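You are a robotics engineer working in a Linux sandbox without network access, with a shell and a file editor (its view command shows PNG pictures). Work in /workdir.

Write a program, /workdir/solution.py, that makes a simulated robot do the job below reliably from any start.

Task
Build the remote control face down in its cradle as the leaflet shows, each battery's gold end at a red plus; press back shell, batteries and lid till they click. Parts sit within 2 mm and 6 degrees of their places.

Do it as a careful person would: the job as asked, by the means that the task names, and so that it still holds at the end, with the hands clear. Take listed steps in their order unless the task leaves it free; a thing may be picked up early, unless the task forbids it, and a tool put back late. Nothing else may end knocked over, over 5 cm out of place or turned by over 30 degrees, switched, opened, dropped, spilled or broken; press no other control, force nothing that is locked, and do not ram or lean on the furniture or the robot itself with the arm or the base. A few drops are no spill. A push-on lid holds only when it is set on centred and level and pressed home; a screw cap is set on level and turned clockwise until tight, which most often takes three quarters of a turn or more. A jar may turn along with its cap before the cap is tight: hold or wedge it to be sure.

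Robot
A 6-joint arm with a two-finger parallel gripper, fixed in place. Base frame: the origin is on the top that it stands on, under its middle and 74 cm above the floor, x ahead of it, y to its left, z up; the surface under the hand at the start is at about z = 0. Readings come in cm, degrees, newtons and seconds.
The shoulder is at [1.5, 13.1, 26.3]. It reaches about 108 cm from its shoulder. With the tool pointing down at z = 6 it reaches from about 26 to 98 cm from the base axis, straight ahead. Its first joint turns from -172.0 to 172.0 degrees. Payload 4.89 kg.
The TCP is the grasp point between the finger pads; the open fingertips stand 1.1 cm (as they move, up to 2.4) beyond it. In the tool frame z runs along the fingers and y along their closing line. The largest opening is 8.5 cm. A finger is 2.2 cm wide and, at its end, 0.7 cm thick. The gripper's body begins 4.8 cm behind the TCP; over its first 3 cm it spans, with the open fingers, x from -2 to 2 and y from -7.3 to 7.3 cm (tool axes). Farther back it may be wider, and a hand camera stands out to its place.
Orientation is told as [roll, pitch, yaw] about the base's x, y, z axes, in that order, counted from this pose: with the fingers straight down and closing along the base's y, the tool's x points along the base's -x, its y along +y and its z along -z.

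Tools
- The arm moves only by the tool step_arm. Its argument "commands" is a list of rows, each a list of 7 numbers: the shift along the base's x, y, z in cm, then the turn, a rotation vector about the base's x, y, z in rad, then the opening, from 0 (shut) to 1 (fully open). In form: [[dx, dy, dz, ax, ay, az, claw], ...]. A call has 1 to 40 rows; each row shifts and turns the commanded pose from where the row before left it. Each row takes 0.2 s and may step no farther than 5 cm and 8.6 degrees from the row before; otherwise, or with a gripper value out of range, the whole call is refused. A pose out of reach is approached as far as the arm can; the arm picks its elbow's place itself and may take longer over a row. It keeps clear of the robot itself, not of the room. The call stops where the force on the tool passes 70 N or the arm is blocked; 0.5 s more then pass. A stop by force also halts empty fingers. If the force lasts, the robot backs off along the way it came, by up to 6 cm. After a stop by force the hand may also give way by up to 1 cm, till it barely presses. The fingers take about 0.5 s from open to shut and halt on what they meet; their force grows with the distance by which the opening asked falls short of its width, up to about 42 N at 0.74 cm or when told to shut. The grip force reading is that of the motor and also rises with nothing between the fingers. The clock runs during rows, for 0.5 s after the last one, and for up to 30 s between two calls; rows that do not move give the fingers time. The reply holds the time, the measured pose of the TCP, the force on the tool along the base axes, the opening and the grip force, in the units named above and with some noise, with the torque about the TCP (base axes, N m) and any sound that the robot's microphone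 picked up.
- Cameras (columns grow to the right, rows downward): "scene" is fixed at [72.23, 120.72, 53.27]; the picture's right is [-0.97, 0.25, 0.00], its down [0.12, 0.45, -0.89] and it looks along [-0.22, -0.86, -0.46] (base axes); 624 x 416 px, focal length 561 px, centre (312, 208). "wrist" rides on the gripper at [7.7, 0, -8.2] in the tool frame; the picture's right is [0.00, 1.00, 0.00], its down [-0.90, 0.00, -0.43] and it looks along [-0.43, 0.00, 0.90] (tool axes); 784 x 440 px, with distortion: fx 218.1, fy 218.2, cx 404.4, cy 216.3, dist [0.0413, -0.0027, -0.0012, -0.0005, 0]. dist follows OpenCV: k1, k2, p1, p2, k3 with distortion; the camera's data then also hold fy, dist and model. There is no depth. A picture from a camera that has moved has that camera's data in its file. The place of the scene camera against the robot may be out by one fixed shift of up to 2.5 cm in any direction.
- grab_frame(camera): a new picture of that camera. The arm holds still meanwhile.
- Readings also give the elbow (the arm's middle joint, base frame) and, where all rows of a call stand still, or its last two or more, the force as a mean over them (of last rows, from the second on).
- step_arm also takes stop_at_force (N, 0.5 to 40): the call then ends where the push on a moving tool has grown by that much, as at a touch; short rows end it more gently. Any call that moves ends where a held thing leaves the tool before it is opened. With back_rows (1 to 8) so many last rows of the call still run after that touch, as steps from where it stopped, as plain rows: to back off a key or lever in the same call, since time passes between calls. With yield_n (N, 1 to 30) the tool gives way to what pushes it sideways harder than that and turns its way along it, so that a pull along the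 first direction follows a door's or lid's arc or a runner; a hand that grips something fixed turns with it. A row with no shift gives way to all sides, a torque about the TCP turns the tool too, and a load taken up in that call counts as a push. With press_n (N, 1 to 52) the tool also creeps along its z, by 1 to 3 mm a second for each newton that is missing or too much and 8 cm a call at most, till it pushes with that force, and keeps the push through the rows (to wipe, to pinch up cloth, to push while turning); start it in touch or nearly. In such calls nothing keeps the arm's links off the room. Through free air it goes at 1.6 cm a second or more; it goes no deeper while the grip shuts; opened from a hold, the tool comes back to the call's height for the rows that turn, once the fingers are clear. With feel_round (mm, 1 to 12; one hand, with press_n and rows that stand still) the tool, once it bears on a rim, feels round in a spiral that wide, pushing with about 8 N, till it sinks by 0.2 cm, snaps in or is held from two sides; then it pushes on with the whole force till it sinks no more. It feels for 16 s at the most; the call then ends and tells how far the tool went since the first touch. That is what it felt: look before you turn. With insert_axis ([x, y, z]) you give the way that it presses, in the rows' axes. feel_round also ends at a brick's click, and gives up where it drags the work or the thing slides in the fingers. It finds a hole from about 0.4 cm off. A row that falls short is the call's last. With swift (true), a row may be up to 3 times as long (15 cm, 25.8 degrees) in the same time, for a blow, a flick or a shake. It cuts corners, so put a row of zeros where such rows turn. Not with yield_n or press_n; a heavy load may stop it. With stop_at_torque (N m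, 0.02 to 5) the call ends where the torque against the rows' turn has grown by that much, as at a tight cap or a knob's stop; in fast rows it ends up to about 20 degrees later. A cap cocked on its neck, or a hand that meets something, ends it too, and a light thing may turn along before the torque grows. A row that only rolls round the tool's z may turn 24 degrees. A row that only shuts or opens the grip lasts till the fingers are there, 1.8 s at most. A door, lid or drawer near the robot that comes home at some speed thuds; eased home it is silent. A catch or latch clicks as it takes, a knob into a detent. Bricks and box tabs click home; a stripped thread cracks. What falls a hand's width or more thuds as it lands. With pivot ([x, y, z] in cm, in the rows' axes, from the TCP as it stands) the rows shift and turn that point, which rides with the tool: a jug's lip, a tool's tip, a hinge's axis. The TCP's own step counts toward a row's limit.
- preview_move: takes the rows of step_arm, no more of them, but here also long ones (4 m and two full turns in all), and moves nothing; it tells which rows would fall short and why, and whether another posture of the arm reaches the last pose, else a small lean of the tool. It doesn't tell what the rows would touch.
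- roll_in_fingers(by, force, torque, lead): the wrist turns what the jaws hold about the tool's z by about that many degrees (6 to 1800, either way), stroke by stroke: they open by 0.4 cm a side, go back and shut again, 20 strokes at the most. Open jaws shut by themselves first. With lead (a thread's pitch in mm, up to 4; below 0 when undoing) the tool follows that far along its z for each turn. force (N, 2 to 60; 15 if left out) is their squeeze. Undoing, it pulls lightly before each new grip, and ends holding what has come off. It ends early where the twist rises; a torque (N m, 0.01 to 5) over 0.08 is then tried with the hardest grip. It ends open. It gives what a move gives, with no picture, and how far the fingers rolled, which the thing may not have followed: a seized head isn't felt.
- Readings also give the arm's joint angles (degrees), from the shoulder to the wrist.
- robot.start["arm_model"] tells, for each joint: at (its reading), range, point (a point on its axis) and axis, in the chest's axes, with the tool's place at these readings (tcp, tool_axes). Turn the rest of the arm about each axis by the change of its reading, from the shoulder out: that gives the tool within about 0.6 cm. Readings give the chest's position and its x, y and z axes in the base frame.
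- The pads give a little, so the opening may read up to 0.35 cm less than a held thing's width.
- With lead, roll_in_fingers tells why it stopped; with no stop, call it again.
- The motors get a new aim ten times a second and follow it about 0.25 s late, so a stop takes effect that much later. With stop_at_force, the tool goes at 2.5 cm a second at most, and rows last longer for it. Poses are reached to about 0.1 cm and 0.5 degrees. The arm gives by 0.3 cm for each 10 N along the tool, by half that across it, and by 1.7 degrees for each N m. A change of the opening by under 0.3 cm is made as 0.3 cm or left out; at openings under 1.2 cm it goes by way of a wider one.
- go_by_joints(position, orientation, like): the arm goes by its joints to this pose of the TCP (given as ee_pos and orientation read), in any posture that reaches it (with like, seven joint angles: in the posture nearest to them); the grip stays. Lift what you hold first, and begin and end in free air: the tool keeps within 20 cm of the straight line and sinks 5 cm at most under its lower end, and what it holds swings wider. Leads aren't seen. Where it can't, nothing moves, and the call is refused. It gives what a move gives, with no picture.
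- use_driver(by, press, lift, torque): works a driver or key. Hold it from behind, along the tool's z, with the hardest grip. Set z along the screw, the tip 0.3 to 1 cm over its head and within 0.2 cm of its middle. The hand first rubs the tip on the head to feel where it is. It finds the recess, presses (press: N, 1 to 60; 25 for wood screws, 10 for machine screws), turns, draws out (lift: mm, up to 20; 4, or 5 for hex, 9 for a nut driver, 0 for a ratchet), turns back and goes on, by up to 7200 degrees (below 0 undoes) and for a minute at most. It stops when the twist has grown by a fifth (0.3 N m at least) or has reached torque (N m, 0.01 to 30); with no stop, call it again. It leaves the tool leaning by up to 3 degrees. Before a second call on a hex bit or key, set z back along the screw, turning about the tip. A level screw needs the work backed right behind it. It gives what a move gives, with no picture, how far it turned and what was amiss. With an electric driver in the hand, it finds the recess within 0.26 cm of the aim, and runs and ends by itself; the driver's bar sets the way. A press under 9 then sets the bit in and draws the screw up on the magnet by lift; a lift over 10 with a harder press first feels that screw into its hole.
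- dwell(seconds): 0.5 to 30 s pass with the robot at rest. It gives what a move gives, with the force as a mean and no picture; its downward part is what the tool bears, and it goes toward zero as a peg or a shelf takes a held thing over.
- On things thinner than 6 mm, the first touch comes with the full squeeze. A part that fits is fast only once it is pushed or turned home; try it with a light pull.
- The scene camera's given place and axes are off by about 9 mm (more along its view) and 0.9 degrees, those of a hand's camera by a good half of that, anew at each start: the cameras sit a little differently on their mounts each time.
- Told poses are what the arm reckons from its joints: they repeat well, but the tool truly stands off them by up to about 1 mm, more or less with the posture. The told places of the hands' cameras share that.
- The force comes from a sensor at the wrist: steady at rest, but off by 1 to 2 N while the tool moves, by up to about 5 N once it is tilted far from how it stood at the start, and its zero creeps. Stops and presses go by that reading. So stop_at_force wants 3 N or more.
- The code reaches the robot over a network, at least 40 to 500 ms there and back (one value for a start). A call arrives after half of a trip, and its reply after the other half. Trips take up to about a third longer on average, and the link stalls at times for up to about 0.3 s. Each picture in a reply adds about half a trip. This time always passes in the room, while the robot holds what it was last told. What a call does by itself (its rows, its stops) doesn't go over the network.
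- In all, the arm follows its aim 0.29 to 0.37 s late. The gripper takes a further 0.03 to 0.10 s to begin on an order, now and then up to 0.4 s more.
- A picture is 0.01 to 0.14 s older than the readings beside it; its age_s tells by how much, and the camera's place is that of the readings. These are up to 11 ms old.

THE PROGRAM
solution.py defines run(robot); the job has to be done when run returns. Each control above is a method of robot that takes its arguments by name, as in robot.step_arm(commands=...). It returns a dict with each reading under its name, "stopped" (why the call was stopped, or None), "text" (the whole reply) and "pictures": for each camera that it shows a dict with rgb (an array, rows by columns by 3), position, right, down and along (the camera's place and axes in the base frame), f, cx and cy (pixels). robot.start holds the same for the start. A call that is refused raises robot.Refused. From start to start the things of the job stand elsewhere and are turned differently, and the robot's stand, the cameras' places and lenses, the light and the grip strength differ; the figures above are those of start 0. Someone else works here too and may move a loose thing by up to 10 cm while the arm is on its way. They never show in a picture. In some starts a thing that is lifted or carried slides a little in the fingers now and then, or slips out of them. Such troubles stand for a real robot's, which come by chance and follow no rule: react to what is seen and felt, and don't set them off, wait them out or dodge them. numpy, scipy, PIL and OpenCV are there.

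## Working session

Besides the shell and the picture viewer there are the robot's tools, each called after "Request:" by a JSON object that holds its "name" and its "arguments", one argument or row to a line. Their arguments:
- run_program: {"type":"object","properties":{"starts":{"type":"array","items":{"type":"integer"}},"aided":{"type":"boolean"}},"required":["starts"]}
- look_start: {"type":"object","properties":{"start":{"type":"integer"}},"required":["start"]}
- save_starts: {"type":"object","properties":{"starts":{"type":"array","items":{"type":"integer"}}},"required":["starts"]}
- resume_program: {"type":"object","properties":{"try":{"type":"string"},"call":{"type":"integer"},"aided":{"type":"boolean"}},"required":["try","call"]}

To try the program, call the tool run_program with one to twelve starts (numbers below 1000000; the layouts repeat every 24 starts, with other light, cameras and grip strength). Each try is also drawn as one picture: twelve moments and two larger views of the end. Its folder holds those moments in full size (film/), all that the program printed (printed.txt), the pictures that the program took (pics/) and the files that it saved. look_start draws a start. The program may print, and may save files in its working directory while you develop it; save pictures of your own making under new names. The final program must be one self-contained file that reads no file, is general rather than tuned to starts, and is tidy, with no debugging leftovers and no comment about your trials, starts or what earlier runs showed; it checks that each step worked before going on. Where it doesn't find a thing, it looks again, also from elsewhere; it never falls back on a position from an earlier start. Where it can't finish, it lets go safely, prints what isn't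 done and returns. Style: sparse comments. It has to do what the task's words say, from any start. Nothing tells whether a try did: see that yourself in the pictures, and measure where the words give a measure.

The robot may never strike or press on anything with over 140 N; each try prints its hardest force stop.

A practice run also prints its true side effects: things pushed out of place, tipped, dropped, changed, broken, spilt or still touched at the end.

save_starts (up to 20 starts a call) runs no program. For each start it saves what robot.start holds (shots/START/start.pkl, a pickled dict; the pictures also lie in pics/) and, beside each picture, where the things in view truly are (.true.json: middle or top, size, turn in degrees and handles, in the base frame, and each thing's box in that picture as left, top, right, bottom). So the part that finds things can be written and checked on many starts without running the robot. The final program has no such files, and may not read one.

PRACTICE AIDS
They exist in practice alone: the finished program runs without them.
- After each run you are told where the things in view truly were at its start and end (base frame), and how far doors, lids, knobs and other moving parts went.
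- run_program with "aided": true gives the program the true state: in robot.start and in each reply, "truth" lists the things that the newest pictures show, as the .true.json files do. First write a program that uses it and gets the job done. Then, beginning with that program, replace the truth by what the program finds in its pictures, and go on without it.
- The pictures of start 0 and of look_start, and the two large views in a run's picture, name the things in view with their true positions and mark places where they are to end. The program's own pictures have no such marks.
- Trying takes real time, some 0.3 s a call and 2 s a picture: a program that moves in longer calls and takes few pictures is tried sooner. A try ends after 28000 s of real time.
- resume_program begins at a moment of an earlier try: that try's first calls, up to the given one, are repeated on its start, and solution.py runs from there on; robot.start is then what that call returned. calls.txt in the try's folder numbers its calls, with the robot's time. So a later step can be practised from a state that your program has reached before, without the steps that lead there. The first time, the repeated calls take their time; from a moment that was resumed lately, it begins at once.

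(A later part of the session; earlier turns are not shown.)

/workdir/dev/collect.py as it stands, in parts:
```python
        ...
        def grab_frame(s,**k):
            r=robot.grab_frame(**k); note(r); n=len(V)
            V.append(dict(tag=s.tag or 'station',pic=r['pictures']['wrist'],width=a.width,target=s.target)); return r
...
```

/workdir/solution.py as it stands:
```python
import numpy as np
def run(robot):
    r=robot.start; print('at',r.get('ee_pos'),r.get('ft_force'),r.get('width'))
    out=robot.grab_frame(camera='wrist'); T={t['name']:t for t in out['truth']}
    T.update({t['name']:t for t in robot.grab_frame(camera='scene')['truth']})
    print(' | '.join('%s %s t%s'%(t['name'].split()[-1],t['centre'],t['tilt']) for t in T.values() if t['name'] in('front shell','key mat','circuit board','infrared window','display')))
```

Request:
{"name": "resume_program", "arguments": {
  "try": "079_start163",
  "call": 471,
  "aided": true
}}

```text
start 163: the program ran to its end; ended at 743 s after 2 calls; force stops 0; side effects: rc back is still touched; picture: runs/082_start163/film.png
truly, at the start (base frame, cm): front shell middle [73.0, 42.6, 0.6], turned 128.0 degrees; display frame middle [70.6, 25.4, 1.7], turned -136.0 degrees; display middle [65.1, 30.5, 1.7], turned -131.0 degrees; key mat middle [42.9, 34.5, 0.4], turned 141.0 degrees; temperature rocker middle [49.3, 24.4, 0.7], turned -136.0 degrees; power key middle [60.7, 24.6, 1.2], turned 125.0 degrees; infrared window middle [38.4, 20.2, 0.6], turned -101.0 degrees; circuit board middle [46.1, 2.4, 2.1], turned -137.0 degrees; back shell middle [83.2, 27.9, 0.8], turned -139.0 degrees; black battery middle [30.5, -7.4, 0.5], turned -138.0 degrees; black battery middle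 [27.3, 15.0, 0.5], turned -173.0 degrees; battery lid middle [40.9, -6.7, 1.7], turned -135.0 degrees
truly, at the end (base frame, cm): front shell middle [52.3, 12.8, 2.3], turned -135.0 degrees; back shell middle [52.3, 12.8, 3.1], turned -135.0 degrees; black battery middle [30.5, -7.4, 0.5], turned -138.0 degrees; black battery middle [27.3, 15.0, 0.5], turned -173.0 degrees; battery lid middle [40.9, -6.7, 1.7], turned -135.0 degrees; parts board middle [63.0, 25.3, 0.8], turned -133.0 degrees; parts board middle [40.4, 0.9, 0.8], turned -135.0 degrees; remote control leaflet middle [64.7, -14.7, 13.3], turned -126.0 degrees; clogged filter middle [25.7, -12.3, 0.8], turned -45.0 degrees
at [52.3, 12.82, 6.25] [-8.2, -0.7, 29.9] 0.0
shell [52.3, 12.8, 2.3] t1
```

```bash
cd /workdir && cat dev/ck.py && cat dev/R && sed -n 1,104p src/c_parts.py
```

```text
"""Checkpoints: wraps the robot, counts calls, pickles the builder before each step."""
import os; os.environ['OMP_NUM_THREADS']='1'; os.environ['OPENBLAS_NUM_THREADS']='1'
import sys; sys.path[:0]=['/workdir/src','/workdir/dev']
import pickle,glob
import l_job, c_parts
from l_job import *
from dev_log import log,snap
SH={k:v for k,v in vars(c_parts).items() if isinstance(v,Shape)}; SH.update(T0=TRAYS[0],T1=TRAYS[1]); ID={id(v):k for k,v in SH.items()}
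class Counted:
    def __init__(s,r,n=0): s.r=r; s.n=n; s.start=r.start; s.Refused=r.Refused; s.truth={}; s.last={}
    def __getattr__(s,k):
        f=getattr(s.r,k)
        def g(**a):
            s.n+=1; out=f(**a)
            if 'passed its limit' in out['text'] or 'leant' in out['text'] or 'blocked' in out['text']: log('!FORCE call',s.n,str(out['stopped'])[:70])
            if k=='grab_frame':
                for t in out.get('truth',()): s.last.setdefault(t['name'],[]).append((s.n,t))
            with open('texts.txt','a') as o: o.write(f'{s.n} {k} '+' | '.join(l for l in out['text'].split('\n') if not l.startswith(('time_s','ee_pos','orientation','ft_force','mean force','torque','width','grip_force','joint angles','elbow','joints allow','chest')))+' '+str([q for q in out if q not in ('text','stopped','time_s','ee_pos','orientation','ft_force','mean force','torque','width','grip_force','joint angles','elbow','pictures','truth','chest position','chest axes')])+'\n')
            if k=='grab_frame' and 'truth' in out: s.truth=out['truth']
            return out
        return g
class P(pickle.Pickler):
    def persistent_id(s,o):
        if isinstance(o,Counted): return 'robot'
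        return ID.get(id(o)) if isinstance(o,Shape) else None
WANT={'display frame':(0,5,0),'display':(0,5,0),'temperature rocker':(-1.767,.963,0),'power key':(1.767,1.941,0),'key mat':(0,0,0),'infrared window':(0,7.715,0),'circuit board':(0,1.79,0),'back shell':(0,0,0),'battery lid':(0,BAY,0)}
def audit(b):
    L=b.robot.last
    if 'front shell' not in L: return
    f=L['front shell'][-1][1]; F=flat(*f['centre'],f['yaw']); out=[]
    for n,w in WANT.items():
        if n in L:
            t=L[n][-1][1]; d=apply(inv(F),t['centre'])-w
            out.append('%s %.1f %.1f z%.1f y%.0f t%d'%(n.split()[-1],d[0],d[1],t['centre'][2],wrap(t['yaw']-f['yaw']),t['tilt']))
    c,t=zip(*L.get('black battery',[(0,None)]))
    for t in [q for k,q in zip(c,t) if q and k==c[-1]]:
        d=apply(inv(F),t['centre']); out.append('bat %.1f %.1f z%.1f y%.0f'%(d[0],d[1]-BAY,t['centre'][2],wrap(t['yaw']-f['yaw'])))
    log('AUDIT',' | '.join(out).replace('-0.0','0').replace('0.0','0').replace('y-0','y0'))
def save(b,tag):
    P(open(f'ck_{tag}.pkl','wb')).dump((b.robot.n,b)); log('== checkpoint',tag,'call',b.robot.n)
def restore(robot,run,tag):
    r=Counted(robot)
    class U(pickle.Unpickler):
        def persistent_load(s,k): return r if k=='robot' else SH[k]
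    r.n,b=U(open(f'/workdir/runs/{run}/ck_{tag}.pkl','rb')).load()
    vars(b).setdefault('unsure',False)
    for p in b.parts.values():
        for k,v in vars(all_parts()[p.name]).items(): vars(p).setdefault(k,v)
        p.tips=all_parts()[p.name].tips
    return b
import dev_log; dev_log.HOOK[:]=[save]
def fresh(robot): return Builder(Counted(robot))

def whole(robot):
    import traceback
    BUILDER[:]=[fresh(robot)]
    try: l_job.run(robot)
    except Exception: log('!CRASH',traceback.format_exc()[-600:]); raise
    audit(BUILDER[0]); log('END')
STEPS={s.name:s for s in (*CASE_STEPS,battery_step('first battery',1,1),battery_step('second battery',-1,-1),LID_STEP)}
def onward(robot,run,name,last='battery lid'):
    b=restore(robot,run,name.replace(' ','_')); names=list(STEPS)
    for n in names[names.index(name):names.index(last)+1]:
        b.fit_in(STEPS[n])
        if n=='front shell': b.gauge()
    return b

DROP={}
_put=Builder.put
def put(self,step):
    if DROP.get(step.name):
        share=DROP[step.name].pop(0); move=self.move
        def broken(*goals,pace=4.5,**o):
            self.move=move; del self.__dict__['move']
            path=self.through(self.aim,*goals,pace=pace); k=min(int(share*len(path)),len(path)-1); path=(path+[path[-1]]*3)[:k+4]
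            rows=self.rows(path)
            for r in rows[k:]: r[6]=min(1,r[6]+.13)
            self.opening=rows[-1][6]*FULL
            for i in range(0,len(rows),40): self.reply=self.robot.step_arm(commands=rows[i:i+40])
            self.aim=self.tool; log('!INJECT',share); self.lose(path[k+1])
        self.move=broken
    return _put(self,step)
Builder.put=put

import k_plan
def upset(b,name,want=150):
    part=b.parts[name]; real=k_plan.tilt_of
    for k in range(3):
        b.locate(part)
        if real(part.pose)>want: break
        try:
            k_plan.tilt_of=lambda T:180-real(T)
            plan=b.choose_shift(part); k_plan.tilt_of=real
            b.take(part,*plan[:2]); b.set_down(plan[2]); b.fallen(part,part.pose,4); b.rise_to(HIGH)
        except Trouble as t: log('!upset',t); b.get_clear()
        finally: k_plan.tilt_of=real
    part.misses=[]; log('== upset',name,part.pose)

_pin=k_plan.pin_down; NPIN=[0]
def pin_down(part,spot,views,known,reach=1.5):
    out=_pin(part,spot,views,known,reach)
    if os.path.exists('texts.txt'): P(open(f'pin{dev_log.COUNT[0]+1:03d}.pkl','wb')).dump((part.name,spot,views,known,reach))
    return out
k_plan.pin_down=pin_down
def loadpin(run,n):
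    class U(pickle.Unpickler):
        def persistent_load(s,k): return SH[k]
    name,*a=U(open(sorted(glob.glob(f'/workdir/runs/*{run}*/pin{n:03d}.pkl'))[-1],'rb')).load()
    return all_parts()[name],*a

def stress(robot,n=3):
    """whole run with n injected drops"""
    import random
    rnd=random.Random(str(robot.start['ee_pos'])+str(robot.start['pictures']['wrist']['rgb'][::50,::50].sum()))
    for name in rnd.sample(list(STEPS),n): DROP[name]=[rnd.choice((rnd.random(),rnd.random(),0.9))]
    log('DROP',DROP); whole(robot)
#!/bin/bash
# R : stub for whole runs;  R run 'name' 'last' : stub for resume_program
if [ -z "$1" ]; then body="whole(robot)"; else body="onward(robot,'$1','$2','${3:-battery lid}')"; grep "checkpoint ${2// /_} " /workdir/runs/$1/log.txt; fi
printf "import sys; sys.path[:0]=['/workdir/src','/workdir/dev']\nfrom ck import *\ndef run(robot):\n    $body\n" > /workdir/solution.py
from b_shape import *  # dev


# ---------------------------------------------------------------- the things of the job
# Each stands on z = 0 the way up that it is built in, with y towards the remote's display end.

PITCH = np.array([1.767, 1.955])
CAP, FLANGE, PAD = 0.48, 0.55, 0.8
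BAY = -4.477
SIDES = (-1, 1)
ALONG_Y = pose(R=turn('x', -90))


def cradle_shape():
    s = Shape().box(8.25, 19.35, 0, 0, 0, 1.2, 'slate')
    s.mark(np.array([(-0.4, -1.11), (0.4, -1.11), (0.4, -0.13), (1.12, -0.13), (0, 1.1), (-1.12, -0.13),
                     (-0.4, -0.13)]), 1.2, 'yellow')
    for k in SIDES:
        s.box(5.35, 4.87, 0, k * 5.52, 1.2, 1.6, 'slate').box(3.18, 0.84, 0, k * 8.55, 1.2, 2.17, 'slate', 0.24)
        for j in SIDES:
            s.box(0.8, 2.0, j * 3.18, k * 6.1, 1.2, 2.17, 'slate', 0.24)
            s.prism(disc(0.33, j * 3.19, k * 8.79), 1.2, 1.32, 'steel')
    return s.done()


def front_shape():
    outer, inner = rect(5.46, 16.2, r=0.8), rect(5.06, 15.8, r=0.6)
    holes = [rect(1.43, 1.33, *(PITCH * (i, j))) for i in (-1, 0, 1) for j in (-1, 0, 1)]
    s = Shape().prism(outer, 0, 0.2, 'white', holes + [rect(3.6, 3.2, 0, 5.0)])
    s.prism(np.vstack([[(-1.14, 8.1)], np.roll(outer, 5, 0), [(1.14, 8.1), (1.14, 7.9)], np.roll(inner, 5, 0)[::-1],
                       [(-1.14, 7.9)]]), 0.2, 0.94, 'white')
    for k in SIDES:
        s.prism(disc(0.28, k * 1.8, -3.25), 0.2, 0.65, 'white')
        s.prism(disc(0.16, k * 1.8, -3.25), 0.65, 1.25, 'white', top=disc(0.1, k * 1.8, -3.25))
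        s.box(0.27, 2.37, k * 2.366, 5.0, 0.2, 0.52, 'white', 0.08)
        s.box(0.79, 0.34, k * 1.91, 7.23, 0.2, 0.63, 'white', 0.08)
        s.box(0.32, 0.3, k * 1.325, 7.477, 0.2, 0.64, 'white', 0.08)
    return s.box(4.0, 0.06, 0, 2.92, 0.2, 0.3, 'white').done()


def keys_shape(spots, outline, paint):
    s = Shape().prism(np.array(outline), CAP, FLANGE, paint)
    for x, y in PITCH * spots:
        s.prism(rect(1.08, 1.0, x, y), 0, 0.1, paint, top=rect(1.28, 1.2, x, y)).box(1.28, 1.2, x, y, 0.1, CAP, paint)
        s.box(1.05, 1.22, x, y, FLANGE, PAD, paint).mark(disc(0.245, x, y), PAD, 'black')
    return s.done()


def board_shape():
    s = Shape().prism(rect(4.59, 10.85, r=0.15), 0, 0.13, 'green', [disc(0.21, k * 1.8, -5.04) for k in SIDES])
    s.prism(disc(0.59, 0, -0.39), 0.13, 1.06, 'black').box(1.4, 1.4, 0, 1.81, 0.13, 0.29, 'black')
    s.prism(disc(0.25, -1.5, -2.59), 0.13, 0.85, 'navy')
    return s.prism(disc(0.25, 0, -0.38), 4.68, 5.54, 'grey', T=ALONG_Y).done()


def back_shape():
    outer = rect(5.48, 16.18, r=0.78)
    s = Shape().prism(outer, 1.42, 1.6, 'white', [rect(3.17, 5.52, 0, BAY)])
    s.prism(outer, 0.36, 1.42, 'white', [rect(2.55, 4.86, 0, BAY)]).prism(outer, 0.25, 0.36, 'white')
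    s.prism(rect(4.96, 15.7, r=0.55), 0, 0.25, 'white').box(0.25, 3.4, 0, BAY, 0.36, 0.85, 'white')
    arm = np.array([(0.08, 0.08), (0.08, 0.34), (-0.08, 0.34)])
    plus = np.vstack([arm @ turn('z', a)[:2, :2].T for a in (0, 90, 180, 270)])
    for k in SIDES:
        s.mark(plus + (k * 0.71, BAY + k * 1.45), 0.36, 'red')
        s.mark(rect(0.68, 0.16, -k * 0.71, BAY + k * 1.45), 0.36, 'black')
    return s.done()


def battery_shape():
    s = Shape().prism(disc(0.51), -2.145, 0.99, 'black', T=ALONG_Y).prism(disc(0.51), 0.99, 2.07, 'gold', T=ALONG_Y)
    return s.prism(disc(0.15), 2.07, 2.24, 'steel', T=ALONG_Y).done('gold')


def wooden(*blocks):
    s = Shape()
    for block in blocks:
        s.box(*block, 'wood')
    return s.done()


CRADLE, FRONT, BOARD, BACK, BATTERY = cradle_shape(), front_shape(), board_shape(), back_shape(), battery_shape()
FRAME = Shape().prism(rect(4.36, 4.0), 0, 0.05, 'black', [rect(3.55, 3.07)]) \
    .prism(rect(4.36, 4.0), 0.05, 0.36, 'black', [rect(3.96, 3.6)]).done()
DISPLAY = Shape().box(3.87, 3.48, 0, 0, 0.05, 0.18, 'sage').box(3.87, 2.87, 0, 0.305, 0.18, 0.32, 'white') \
    .box(3.58, 0.5, 0, -1.43, 0.18, 0.32, 'pink').done('white')
ROCKER = keys_shape([(0, -0.5), (0, 0.5)], rect(1.44, 3.7), 'navy')
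POWER = keys_shape([(0, 0)], rect(1.44, 1.7), 'orange')
MAT = keys_shape([(0, 1), (0, 0), (1, 0), (-1, -1), (0, -1), (1, -1)],
                 [(-2.487, -2.8), (2.487, -2.8), (2.487, 0.96), (0.92, 0.96), (0.92, 2.8), (-0.92, 2.8),
                  (-0.92, -1.02), (-2.487, -1.02)], 'grey')
WINDOW = Shape().box(2.19, 0.78, 0, 0, 0, 1.15, 'ruby').box(2.88, 0.21, 0, 0.05, 0.01, 0.54, 'ruby').done()
LID = Shape().box(3.08, 5.42, 0, 0, 0, 0.15, 'white') \
    .mark(np.array([(0, 0.12), (0.5, 1.08), (-0.5, 1.08)]), 0.15, 'slate').done()
PLANK = 18.4, 20.0, 0, 0, 0, 0.8
TRAYS = (wooden(PLANK, *((0.36, 0.46, x, y, 0.8, 1.15) for x in (2.31, 3.33, 6.73, 7.74) for y in (0.42, -2.4))),
         wooden(PLANK, *((3.0, 0.6, 4.6, y, 0.8, 1.62) for y in (4.84, -5.27))))
STANDS = (wooden((1.85, 3.7, 5.1, 5.75, 0.8, 1.53), *((3.2, 0.6, -5.15, y, 0.8, 1.53) for y in (-1.85, 5.7))),
          wooden(*((2.35, 2.15, -5.05, y, 0.8, 1.53) for y in (5.4, -1.98))))
FILTER = Shape().box(5.0, 16.8, 0, 0, 0, 1.6, 'black').done()
SLOPE = 60.0
LEAFLET = Shape()
for row in range(6):
    LEAFLET.prism(rect(42, 5.1, 0, 5.1 * row + 2.55), -0.1, 0, 'print', T=pose(R=turn('x', SLOPE)))
LEAFLET.done()
```

```bash
cd /workdir && cat > dev/snapx.py <<'EOF'
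import numpy as np, os
def run(robot):
    n=int(open('/workdir/tmp/count').read()); open('/workdir/tmp/count','w').write(str(n+1))
    rnd=np.random.default_rng(n)
    dx,dy=rnd.uniform(-.15,.15,2)
    Z=[0,0,0,0,0,0,0]
    robot.step_arm(commands=[[dx,dy,0,0,0,0,0],Z])
    r=robot.step_arm(commands=[[0,0,-.117,0,0,0,0]]*12+[Z],stop_at_force=3)
    z0=r['ee_pos'][2]
    r=robot.step_arm(commands=[Z]*4,press_n=32)
    a=(round(z0,2),round(r['ee_pos'][2],2),r.get('heard'),r['ft_force'])
    robot.step_arm(commands=[[0,0,1.5,0,0,0,0]]*2+[Z])
    T={t['name']:t for t in robot.grab_frame(camera='wrist')['truth']}
    print(n,a,' | '.join('%s %s t%s'%(t['name'].split()[-1],t['centre'],t['tilt']) for t in T.values() if t['name'] in('front shell','key mat','circuit board')))
EOF
echo 0 > tmp/count; cp dev/snapx.py solution.py; sed -n 465,474p runs/079_start163/texts.txt | cut -c1-300
```

```text
465 grab_frame taken ['taken']
466 step_arm  ["joints allow a turn about the tool's z of"]
467 grab_frame taken ['taken']
468 step_arm  ["joints allow a turn about the tool's z of"]
469 step_arm  ["joints allow a turn about the tool's z of"]
470 step_arm stopped in row 9: the force on the tool changed by as much as was asked; the commanded pose now lies on the row's line, as far along as the tool got ["joints allow a turn about the tool's z of", 'stopped in row 9']
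471 step_arm heard: snap ["joints allow a turn about the tool's z of", 'heard']
472 step_arm  ["joints allow a turn about the tool's z of"]
473 step_arm  ["joints allow a turn about the tool's z of"]
474 step_arm  ["joints allow a turn about the tool's z of"]
```

Request:
{"name": "resume_program", "arguments": {
  "try": "079_start163",
  "call": 469,
  "aided": true
}}

```text
start 163: the program ran to its end; ended at 745 s after 5 calls; force stops 0; side effects: none; picture: runs/083_start163/film.png
truly, at the start (base frame, cm): front shell middle [73.0, 42.6, 0.6], turned 128.0 degrees; display frame middle [70.6, 25.4, 1.7], turned -136.0 degrees; display middle [65.1, 30.5, 1.7], turned -131.0 degrees; key mat middle [42.9, 34.5, 0.4], turned 141.0 degrees; temperature rocker middle [49.3, 24.4, 0.7], turned -136.0 degrees; power key middle [60.7, 24.6, 1.2], turned 125.0 degrees; infrared window middle [38.4, 20.2, 0.6], turned -101.0 degrees; circuit board middle [46.1, 2.4, 2.1], turned -137.0 degrees; back shell middle [83.2, 27.9, 0.8], turned -139.0 degrees; black battery middle [30.5, -7.4, 0.5], turned -138.0 degrees; black battery middle [27.3, 15.0, 0.5], turned -173.0 degrees; battery lid middle [40.9, -6.7, 1.7], turned -135.0 degrees
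truly, at the end (base frame, cm): front shell middle [52.3, 12.8, 2.2], turned -135.0 degrees; back shell middle [52.3, 12.8, 3.0], turned -135.0 degrees; black battery middle [30.5, -7.4, 0.5], turned -138.0 degrees; black battery middle [27.3, 15.0, 0.5], turned -173.0 degrees; battery lid middle [40.9, -6.7, 1.7], turned -135.0 degrees; parts board middle [63.0, 25.3, 0.8], turned -133.0 degrees; parts board middle [40.4, 0.9, 0.8], turned -135.0 degrees; remote control leaflet middle [64.7, -14.7, 13.3], turned -126.0 degrees; clogged filter middle [25.7, -12.3, 0.8], turned -45.0 degrees
0 (6.32, 6.14, 'snap', [-5.5, -1.2, 28.1]) shell [52.3, 12.8, 2.2] t0
```

Request:
{"name": "resume_program", "arguments": {
  "try": "079_start163",
  "call": 469,
  "aided": true
}}

```text
start 163: the program ran to its end; ended at 745 s after 5 calls; force stops 0; side effects: none; picture: runs/084_start163/film.png
truly, at the start (base frame, cm): front shell middle [73.0, 42.6, 0.6], turned 128.0 degrees; display frame middle [70.6, 25.4, 1.7], turned -136.0 degrees; display middle [65.1, 30.5, 1.7], turned -131.0 degrees; key mat middle [42.9, 34.5, 0.4], turned 141.0 degrees; temperature rocker middle [49.3, 24.4, 0.7], turned -136.0 degrees; power key middle [60.7, 24.6, 1.2], turned 125.0 degrees; infrared window middle [38.4, 20.2, 0.6], turned -101.0 degrees; circuit board middle [46.1, 2.4, 2.1], turned -137.0 degrees; back shell middle [83.2, 27.9, 0.8], turned -139.0 degrees; black battery middle [30.5, -7.4, 0.5], turned -138.0 degrees; black battery middle [27.3, 15.0, 0.5], turned -173.0 degrees; battery lid middle [40.9, -6.7, 1.7], turned -135.0 degrees
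truly, at the end (base frame, cm): front shell middle [52.3, 12.8, 2.2], turned -135.0 degrees; back shell middle [52.3, 12.8, 3.0], turned -135.0 degrees; black battery middle [30.5, -7.4, 0.5], turned -138.0 degrees; black battery middle [27.3, 15.0, 0.5], turned -173.0 degrees; battery lid middle [40.9, -6.7, 1.7], turned -135.0 degrees; parts board middle [63.0, 25.3, 0.8], turned -133.0 degrees; parts board middle [40.4, 0.9, 0.8], turned -135.0 degrees; remote control leaflet middle [64.7, -14.7, 13.3], turned -126.0 degrees; clogged filter middle [25.7, -12.3, 0.8], turned -45.0 degrees
1 (6.32, 6.15, 'snap', [-8.1, -1.2, 29.1]) shell [52.3, 12.8, 2.2] t0
```

Request:
{"name": "resume_program", "arguments": {
  "try": "079_start163",
  "call": 469,
  "aided": true
}}

```text
start 163: the program ran to its end; ended at 745 s after 5 calls; force stops 0; side effects: none; picture: runs/085_start163/film.png
truly, at the start (base frame, cm): front shell middle [73.0, 42.6, 0.6], turned 128.0 degrees; display frame middle [70.6, 25.4, 1.7], turned -136.0 degrees; display middle [65.1, 30.5, 1.7], turned -131.0 degrees; key mat middle [42.9, 34.5, 0.4], turned 141.0 degrees; temperature rocker middle [49.3, 24.4, 0.7], turned -136.0 degrees; power key middle [60.7, 24.6, 1.2], turned 125.0 degrees; infrared window middle [38.4, 20.2, 0.6], turned -101.0 degrees; circuit board middle [46.1, 2.4, 2.1], turned -137.0 degrees; back shell middle [83.2, 27.9, 0.8], turned -139.0 degrees; black battery middle [30.5, -7.4, 0.5], turned -138.0 degrees; black battery middle [27.3, 15.0, 0.5], turned -173.0 degrees; battery lid middle [40.9, -6.7, 1.7], turned -135.0 degrees
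truly, at the end (base frame, cm): front shell middle [52.3, 12.8, 2.2], turned -135.0 degrees; back shell middle [52.3, 12.8, 3.0], turned -135.0 degrees; black battery middle [30.5, -7.4, 0.5], turned -138.0 degrees; black battery middle [27.3, 15.0, 0.5], turned -173.0 degrees; battery lid middle [40.9, -6.7, 1.7], turned -135.0 degrees; parts board middle [63.0, 25.3, 0.8], turned -133.0 degrees; parts board middle [40.4, 0.9, 0.8], turned -135.0 degrees; remote control leaflet middle [64.7, -14.7, 13.3], turned -126.0 degrees; clogged filter middle [25.7, -12.3, 0.8], turned -45.0 degrees
2 (6.32, 6.15, 'snap', [-4.9, -0.5, 27.9]) shell [52.3, 12.8, 2.2] t0
```

Request:
{"name": "resume_program", "arguments": {
  "try": "079_start163",
  "call": 469,
  "aided": true
}}

```text
start 163: the program ran to its end; ended at 745 s after 5 calls; force stops 0; side effects: none; picture: runs/086_start163/film.png
truly, at the start (base frame, cm): front shell middle [73.0, 42.6, 0.6], turned 128.0 degrees; display frame middle [70.6, 25.4, 1.7], turned -136.0 degrees; display middle [65.1, 30.5, 1.7], turned -131.0 degrees; key mat middle [42.9, 34.5, 0.4], turned 141.0 degrees; temperature rocker middle [49.3, 24.4, 0.7], turned -136.0 degrees; power key middle [60.7, 24.6, 1.2], turned 125.0 degrees; infrared window middle [38.4, 20.2, 0.6], turned -101.0 degrees; circuit board middle [46.1, 2.4, 2.1], turned -137.0 degrees; back shell middle [83.2, 27.9, 0.8], turned -139.0 degrees; black battery middle [30.5, -7.4, 0.5], turned -138.0 degrees; black battery middle [27.3, 15.0, 0.5], turned -173.0 degrees; battery lid middle [40.9, -6.7, 1.7], turned -135.0 degrees
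truly, at the end (base frame, cm): front shell middle [52.3, 12.8, 2.2], turned -135.0 degrees; back shell middle [52.3, 12.8, 3.0], turned -135.0 degrees; black battery middle [30.5, -7.4, 0.5], turned -138.0 degrees; black battery middle [27.3, 15.0, 0.5], turned -173.0 degrees; battery lid middle [40.9, -6.7, 1.7], turned -135.0 degrees; parts board middle [40.4, 0.9, 0.8], turned -135.0 degrees; parts board middle [63.0, 25.3, 0.8], turned -133.0 degrees; remote control leaflet middle [64.7, -14.7, 13.3], turned -126.0 degrees; clogged filter middle [25.7, -12.3, 0.8], turned -45.0 degrees
3 (6.32, 6.14, 'snap', [-5.4, -0.8, 28.5]) shell [52.3, 12.8, 2.2] t0
```

```bash
cd /workdir && cat src/a_base.py src/b_shape.py src/d_fit.py
```

```text
"""Builds the remote control in its cradle. Lengths in cm, poses as 4x4 matrices."""
from contextlib import suppress
from functools import cache

import cv2
import numpy as np
from scipy.spatial.transform import Rotation
from dev_log import log, snap, checkpoint, DEBUG, BUILDER  # dev

UP = np.array([0.0, 0.0, 1.0])


def turn(axis, degrees):
    return Rotation.from_euler(axis, degrees, degrees=True).as_matrix()


def pose(p=(0, 0, 0), R=np.eye(3)):
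    T = np.eye(4)
    T[:3, :3], T[:3, 3] = R, p
    return T


def flat(x, y, z, yaw=0.0):
    return pose((x, y, z), turn('z', yaw))


def inv(T):
    return pose(-T[:3, :3].T @ T[:3, 3], T[:3, :3].T)


def apply(T, points):
    return np.asarray(points, float) @ T[:3, :3].T + T[:3, 3]


def nudged(T, twist):
    """T after a small shift and turn given in its own axes."""
    return T @ pose(twist[:3], Rotation.from_rotvec(twist[3:]).as_matrix())


def twist_of(T):
    return np.r_[T[:3, 3], Rotation.from_matrix(T[:3, :3]).as_rotvec()]


def adjoint(T):
    R, p = T[:3, :3], T[:3, 3]
    return np.block([[R, np.cross(p, R.T).T], [np.zeros((3, 3)), R]])


def yaw_of(T):
    return np.degrees(np.arctan2(T[1, 0] - T[0, 1], T[0, 0] + T[1, 1]))


def tilt_of(T):
    return np.degrees(np.arccos(np.clip(T[2, 2], -1, 1)))


def gap(A, B):
    """Distance and angle between two poses."""
    t = twist_of(inv(A) @ B)
    return np.linalg.norm(t[:3]), np.degrees(np.linalg.norm(t[3:]))


def wrap(degrees):
    return (degrees + 180) % 360 - 180


def unit(v):
    return np.asarray(v, float) / np.linalg.norm(v)
from a_base import *  # dev


# ---------------------------------------------------------------- shapes

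def rect(w, h, x=0.0, y=0.0, r=0.0):
    if not r:
        return np.array([(-w, -h), (w, -h), (w, h), (-w, h)]) / 2 + (x, y)
    a = np.radians((np.arange(4)[:, None] * 90 + np.linspace(180, 270, 5)).ravel())
    return np.repeat(rect(w - 2 * r, h - 2 * r, x, y), 5, 0) + r * np.c_[np.cos(a), np.sin(a)]


def disc(r, x=0.0, y=0.0, n=16):
    a = np.arange(n) * 2 * np.pi / n
    return r * np.c_[np.cos(a), np.sin(a)] + (x, y)


class Shape:
    """A body as flat faces; faces that look alike share a tone, and each tone has a paint."""

    def __init__(self):
        self.faces, self.paints = [], []

    def tone(self, paint):
        self.paints.append(paint)
        return len(self.paints) - 1

    def face(self, loops, tone, T):
        self.faces.append(([apply(T, loop) for loop in loops], tone))

    def prism(self, ring, z0, z1, paint, holes=(), top=None, T=np.eye(4)):
        lower = [np.c_[q, np.full(len(q), z0)] for q in [ring] + [h[::-1] for h in holes]]
        upper = [np.c_[q, np.full(len(q), z1)] for q in [ring if top is None else top] + [h[::-1] for h in holes]]
        self.face(upper, self.tone(paint), T)
        self.face([q[::-1] for q in lower], self.tone(paint), T)
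        for a, b in zip(lower, upper):
            for i in range(len(a)):
                if i == 0 or unit(a[i] - a[i - 1]) @ unit(a[i - 1] - a[i - 2]) < 0.8:
                    tone = self.tone(paint)
                self.face([[a[i - 1], a[i], b[i], b[i - 1]]], tone, T)
        return self

    def box(self, w, h, x, y, z0, z1, paint, bevel=0.0):
        self.prism(rect(w, h, x, y), z0, z1 - bevel, paint)
        if bevel:
            self.prism(rect(w, h, x, y), z1 - bevel, z1, paint, top=rect(w - 2 * bevel, h - 2 * bevel, x, y))
        return self

    def mark(self, ring, z, paint):
        self.face([np.c_[ring, np.full(len(ring), z + 0.003)]], self.tone(paint), np.eye(4))
        return self

    def done(self, lead=None):
        """lead: the paint that gives the body away."""
        self.lead = lead or self.paints[0]
        loops = [(i, q) for i, (qs, _) in enumerate(self.faces) for q in qs]
        self.a = np.vstack([q for _, q in loops])
        self.b = np.vstack([np.roll(q, -1, 0) for _, q in loops])
        self.owner = np.concatenate([np.full(len(q), i) for i, q in loops])
        self.normal = np.array([unit(np.cross(qs[0], np.roll(qs[0], -1, 0)).sum(0)) for qs, _ in self.faces])
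        self.anchor = np.array([qs[0][0] for qs, _ in self.faces])
        self.tones = np.array([t for _, t in self.faces])
        self.low, self.high = self.a.min(0), self.a.max(0)
        self.corners = np.array([(x, y, z) for x in (0, 1) for y in (0, 1) for z in (0, 1)]) \
            * (self.high - self.low) + self.low
        self.middle = (self.low + self.high) / 2
        return self

    @cache
    def points(self, step=0.4):
        """Points all along the edges."""
        count = (np.linalg.norm(self.b - self.a, axis=1) / step).astype(int) + 1
        k, edge = spread(0 * count, count)
        points = self.a[edge] + (k / count[edge])[:, None] * (self.b - self.a)[edge]
        return points[np.unique(np.round(2 * points / step), axis=0, return_index=True)[1]]


def spread(first, count):
    """Runs of consecutive integers, and the run that each belongs to."""
    run = np.repeat(np.arange(len(count)), count)
    return np.arange(len(run)) + (first - np.cumsum(count) + count)[run], run


def render(bodies, f, centre, size):
    """Tone (0 for none, counted on through the bodies) and nearness per pixel for (shape, pose in the lens) pairs."""
    w, h = size
    best, base = np.zeros(w * h, np.int64), 1
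    for shape, T in bodies:
        a, b, n = apply(T, shape.a), apply(T, shape.b), shape.normal @ T[:3, :3].T
        d = (n * apply(T, shape.anchor)).sum(1)
        shown = (d < -1e-6) & (np.bincount(shape.owner, a[:, 2] < 0.5) == 0)
        keep = shown[shape.owner]
        a, b, face = f * a[keep, :2] / a[keep, 2:] + centre, f * b[keep, :2] / b[keep, 2:] + centre, shape.owner[keep]
        rows = np.clip(np.ceil(np.sort(np.c_[a[:, 1], b[:, 1]])), 0, h).astype(int)
        y, e = spread(rows[:, 0], rows[:, 1] - rows[:, 0])
        x = a[e, 0] + (y - a[e, 1]) * (b[e, 0] - a[e, 0]) / (b[e, 1] - a[e, 1])
        x = np.clip(np.ceil(x), 0, w).astype(int)
        order = np.argsort((face[e] * h + y) * (w + 1) + x)
        x, y, face = x[order].reshape(-1, 2), y[order][::2], face[e][order][::2]
        plane = n[face] / d[face, None] * 2.0 ** 30
        start = (plane[:, 1] * (y - centre[1]) - plane[:, 0] * centre[0]) / f + plane[:, 2]
        x, s = spread(x[:, 0], x[:, 1] - x[:, 0])
        near = (start[s] + (plane[:, 0] / f)[s] * x).astype(np.int64)
        np.maximum.at(best, (y * w)[s] + x, near << 14 | (shape.tones[face] + base)[s])
        base += len(shape.paints)
    best = best.reshape(h, w)
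    return best & 16383, (best >> 14).astype(np.float32) / 2.0 ** 30
from c_parts import *  # dev


# ---------------------------------------------------------------- fitting shapes to pictures

LEVEL = (1, 1, 1e-4, 1e-4, 1e-4, 1)


def blur(image, sigma):
    return cv2.GaussianBlur(image, (0, 0), sigma, borderType=cv2.BORDER_REPLICATE)


def total(image):
    return image[..., 0] + image[..., 1] + image[..., 2]


class Eye:
    """The hand camera's lens, and the correction of its told place."""

    def __init__(self, picture):
        self.f = np.array([picture['f'], picture.get('fy', picture['f'])])
        self.centre = np.array([picture['cx'], picture['cy']])
        self.dist = picture.get('dist', np.zeros(5))
        self.fix = np.eye(4)
        self.softness = 0.9
        self.table = None

    def pixels(self, x, y):
        k1, k2, p1, p2, k3 = (float(k) for k in self.dist)
        r = np.minimum(x * x + y * y, 9)
        g = 1 + r * (k1 + r * (k2 + r * k3))
        return (self.centre[0] + self.f[0] * (x * g + 2 * p1 * x * y + p2 * (r + 2 * x * x)),
                self.centre[1] + self.f[1] * (y * g + p1 * (r + 2 * y * y) + 2 * p2 * x * y))


class View:
    """A picture, with what of the hand stands in it."""

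    def __init__(self, eye, picture, tool=None, hand=()):
        self.eye, self.rgb, self.tool, self.hand, self.cover = eye, picture['rgb'], tool, list(hand), None
        axes = np.c_[picture['right'], picture['down'], picture['along']]
        self.told = pose(picture['position'], Rotation.from_matrix(axes).as_matrix())

    @property
    def lens(self):
        return self.told @ self.eye.fix

    def project(self, points):
        q = apply(inv(self.lens), points)
        z = np.maximum(q[..., 2], 1e-3)
        return self.eye.pixels(q[..., 0] / z, q[..., 1] / z)

    def clear_of_hand(self, points):
        if self.cover is None:
            hand = [(s, inv(self.lens) @ T) for s, T in self.hand]
            self.cover = render(hand, 100.0, np.array([200.0, 110.0]), (400, 220))[0] > 0
        q = apply(inv(self.lens), points)
        q = np.clip(100 * q[..., :2] / np.maximum(q[..., 2:], 1e-3) + (200.5, 110.5), 0, (399, 219)).astype(int)
        return ~self.cover[q[..., 1], q[..., 0]]

    def sample(self, u, v, soften=0.0):
        image = self.rgb.astype(np.float32)
        u, v = u.astype(np.float32), v.astype(np.float32)
        h, w = image.shape[:2]
        return (cv2.remap(blur(image, soften) if soften else image, u, v, cv2.INTER_CUBIC, None, cv2.BORDER_REPLICATE),
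                (u > 1) & (v > 1) & (u < w - 2) & (v < h - 2))


class Patch:
    """The undistorted part of a view round some points, at a given zoom."""

    def __init__(self, view, points, zoom, margin=14):
        eye = view.eye
        self.view, self.f = view, eye.f[0] * zoom
        q = apply(inv(view.lens), points)
        q = np.clip(q[:, :2] / np.maximum(q[:, 2:], 0.5), (-1.8, -1.0), (1.7, 1.0)) * self.f
        self.centre = margin - q.min(0)
        self.size = tuple(int(n) for n in np.ptp(q, axis=0) + 2 * margin)
        self.x, self.y = np.meshgrid(*[(np.arange(n) - c) / self.f for n, c in zip(self.size, self.centre)])
        soften = max(0.5, 0.9 / zoom)
        self.sigma = zoom * np.hypot(soften, eye.softness)
        self.image, self.valid = view.sample(*eye.pixels(self.x, self.y), soften)
        if view.hand:
            self.valid &= self.draw(view.hand)[0] == 0
        self.reach = np.ones((2 * int(1.7 * self.sigma) + 1,) * 2, np.uint8)
        self.inner = cv2.erode(self.valid.astype(np.uint8), self.reach) > 0

    def draw(self, bodies):
        back = inv(self.view.lens)
        return render([(s, back @ T) for s, T in bodies], self.f, self.centre, self.size)

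    def colours(self, tone):
        """The colour that each tone has, locally, in the picture."""
        h, w = tone.shape
        cell = int(3 * self.sigma) + 1
        rows, columns = h // cell + 1, w // cell + 1
        rank = np.cumsum(np.bincount(tone.ravel()) > 0) - 1
        count = rank[-1] + 1
        key = ((rank[tone] * rows + (np.arange(h) // cell)[:, None]) * columns + np.arange(w) // cell).ravel()
        edge = np.zeros((h, w), np.float32)
        edge[1:-1, 1:-1] = (tone[1:-1, 2:] != tone[1:-1, :-2]) | (tone[2:, 1:-1] != tone[:-2, 1:-1])
        weight = self.valid * np.exp(-5 * self.sigma * blur(edge, self.sigma)) + 1e-9

        def local(values):
            sums = np.bincount(key, values.ravel(), count * rows * columns).astype(np.float32)
            sums = sums.reshape(count, rows, columns)
            wide = cv2.sepFilter2D(sums.reshape(-1, columns), -1, np.float32([0.4, 1, 0.4]), np.float32([1]))
            wide = wide.reshape(sums.shape)
            out = wide + 1e-4 * sums.sum((1, 2), keepdims=True)
            out[:, 1:] += 0.4 * wide[:, :-1]
            out[:, :-1] += 0.4 * wide[:, 1:]
            return out.ravel()

        norm = local(weight) + 1e-12
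        means = np.stack([local(weight * self.image[..., c]) / norm for c in range(3)], -1)
        return means[key].reshape(h, w, 3)

    def compare(self, bodies):
        """Draws the bodies in the picture's own colours; gives the slopes and weights for moving the first."""
        tone, near = self.draw(bodies)
        mine = (tone > 0) & (tone <= len(bodies[0][0].paints))
        paint = self.colours(tone)
        front = cv2.dilate(near, self.reach)
        own = cv2.dilate(near * mine, self.reach)
        dx, dy = np.zeros_like(paint), np.zeros_like(paint)
        dx[:, 1:-1] = (paint[:, 2:] - paint[:, :-2]) * (tone[:, 2:] != tone[:, :-2])[..., None]
        dy[1:-1] = (paint[2:] - paint[:-2]) * (tone[2:] != tone[:-2])[..., None]
        dx, dy = blur(dx, self.sigma) / 2, blur(dy, self.sigma) / 2
        steep = total(dx * dx + dy * dy) * self.sigma ** 2
        rest = self.image - blur(paint, self.sigma)
        dx, dy, rest = (q - cv2.blur(q, (2 * int(3 * self.sigma) + 1,) * 2) for q in (dx, dy, rest))
        noise = blur(total(rest * rest), 1.5 * self.sigma)
        weight = 1 / (6 + noise + 0.12 * blur(steep, 1.5 * self.sigma)) / self.sigma ** 2
        use = self.inner & (own > 0) & (own > 0.998 * front) & (steep > 0.3)
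        self.tone, self.mine, self.paint = tone, mine, paint
        return use, own[use], dx[use], dy[use], rest[use], weight[use]

    def equations(self, bodies):
        """Normal equations for a small twist of the first body, in the lens's axes."""
        use, near, dx, dy, rest, weight = self.compare(bodies)
        x, y, zero = self.x[use], self.y[use], np.zeros(len(near))
        du = self.f * np.c_[near, zero, -x * near, -x * y, 1 + x * x, -y]
        dv = self.f * np.c_[zero, near, -y * near, -1 - y * y, x * y, x]
        xx, xy, yy = (weight * total(q) for q in (dx * dx, dx * dy, dy * dy))
        H = du.T @ (xx[:, None] * du + xy[:, None] * dv) + dv.T @ (xy[:, None] * du + yy[:, None] * dv)
        g = du.T @ (weight * total(dx * rest)) + dv.T @ (weight * total(dy * rest))
        return H, -g


def refine(shape, T, views, others=(), zooms=(0.5, 1, 2), slack=(1, 1, 1, 0.5, 0.5, 0.5), prior=None, rounds=5):
    """Moves the shape till its edges lie on those in the views. slack: how far it may stray from prior, own axes."""
    prior = T if prior is None else prior
    hold = np.diag(1 / np.square(slack))
    for zoom in zooms:
        patches = [Patch(v, apply(T, shape.corners), zoom) for v in views]
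        for _ in range(rounds):
            H, g = hold.copy(), -hold @ twist_of(inv(prior) @ T)
            for patch in patches:
                A = adjoint(inv(patch.view.lens) @ T)
                h, b = patch.equations([(shape, T), *others])
                H, g = H + A.T @ h @ A, g + A.T @ b
            step = np.linalg.solve(H, g) * 1.3
            moved = nudged(T, step)
            far = np.abs(apply(moved, shape.corners) - apply(T, shape.corners)).max()
            T = moved
            if far < 0.012 / zoom:
                break
    return T


def calibrate(eye, bodies, views, others=(), zooms=(0.5, 1, 2), rounds=4, doubt=0.1):
    """Corrects the camera's place on the hand and the poses of level (shape, pose) bodies; doubt is in their heights."""
    poses, levels = [T for _, T in bodies], [flat(*T[:3, 3], yaw_of(T)) for _, T in bodies]
    hold = 1 / np.square([0.4, 0.4, 0.7] + [0.012] * 3 + [3, 3, doubt, 1e-4, 1e-4, 0.3] * len(bodies))
    for zoom in np.repeat(zooms, rounds):
        H = np.diag(hold)
        g = -hold * np.concatenate([twist_of(eye.fix)] + [twist_of(inv(L) @ T) for L, T in zip(levels, poses)])
        placed = [(s, T) for (s, _), T in zip(bodies, poses)]
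        for i, (shape, T) in enumerate(placed):
            for view in views:
                patch = Patch(view, apply(T, shape.corners), zoom)
                h, b = patch.equations([placed[i], *placed[:i], *placed[i + 1:], *others])
                J = np.zeros((6, len(g)))
                J[:, :6], J[:, 6 * i + 6:6 * i + 12] = -np.eye(6), adjoint(inv(view.lens) @ T)
                H, g = H + J.T @ h @ J, g + J.T @ b
        step = np.linalg.solve(H, g).reshape(-1, 6) * 1.3
        eye.fix, poses = nudged(eye.fix, step[0]), [nudged(T, d) for T, d in zip(poses, step[1:])]
    return poses
```

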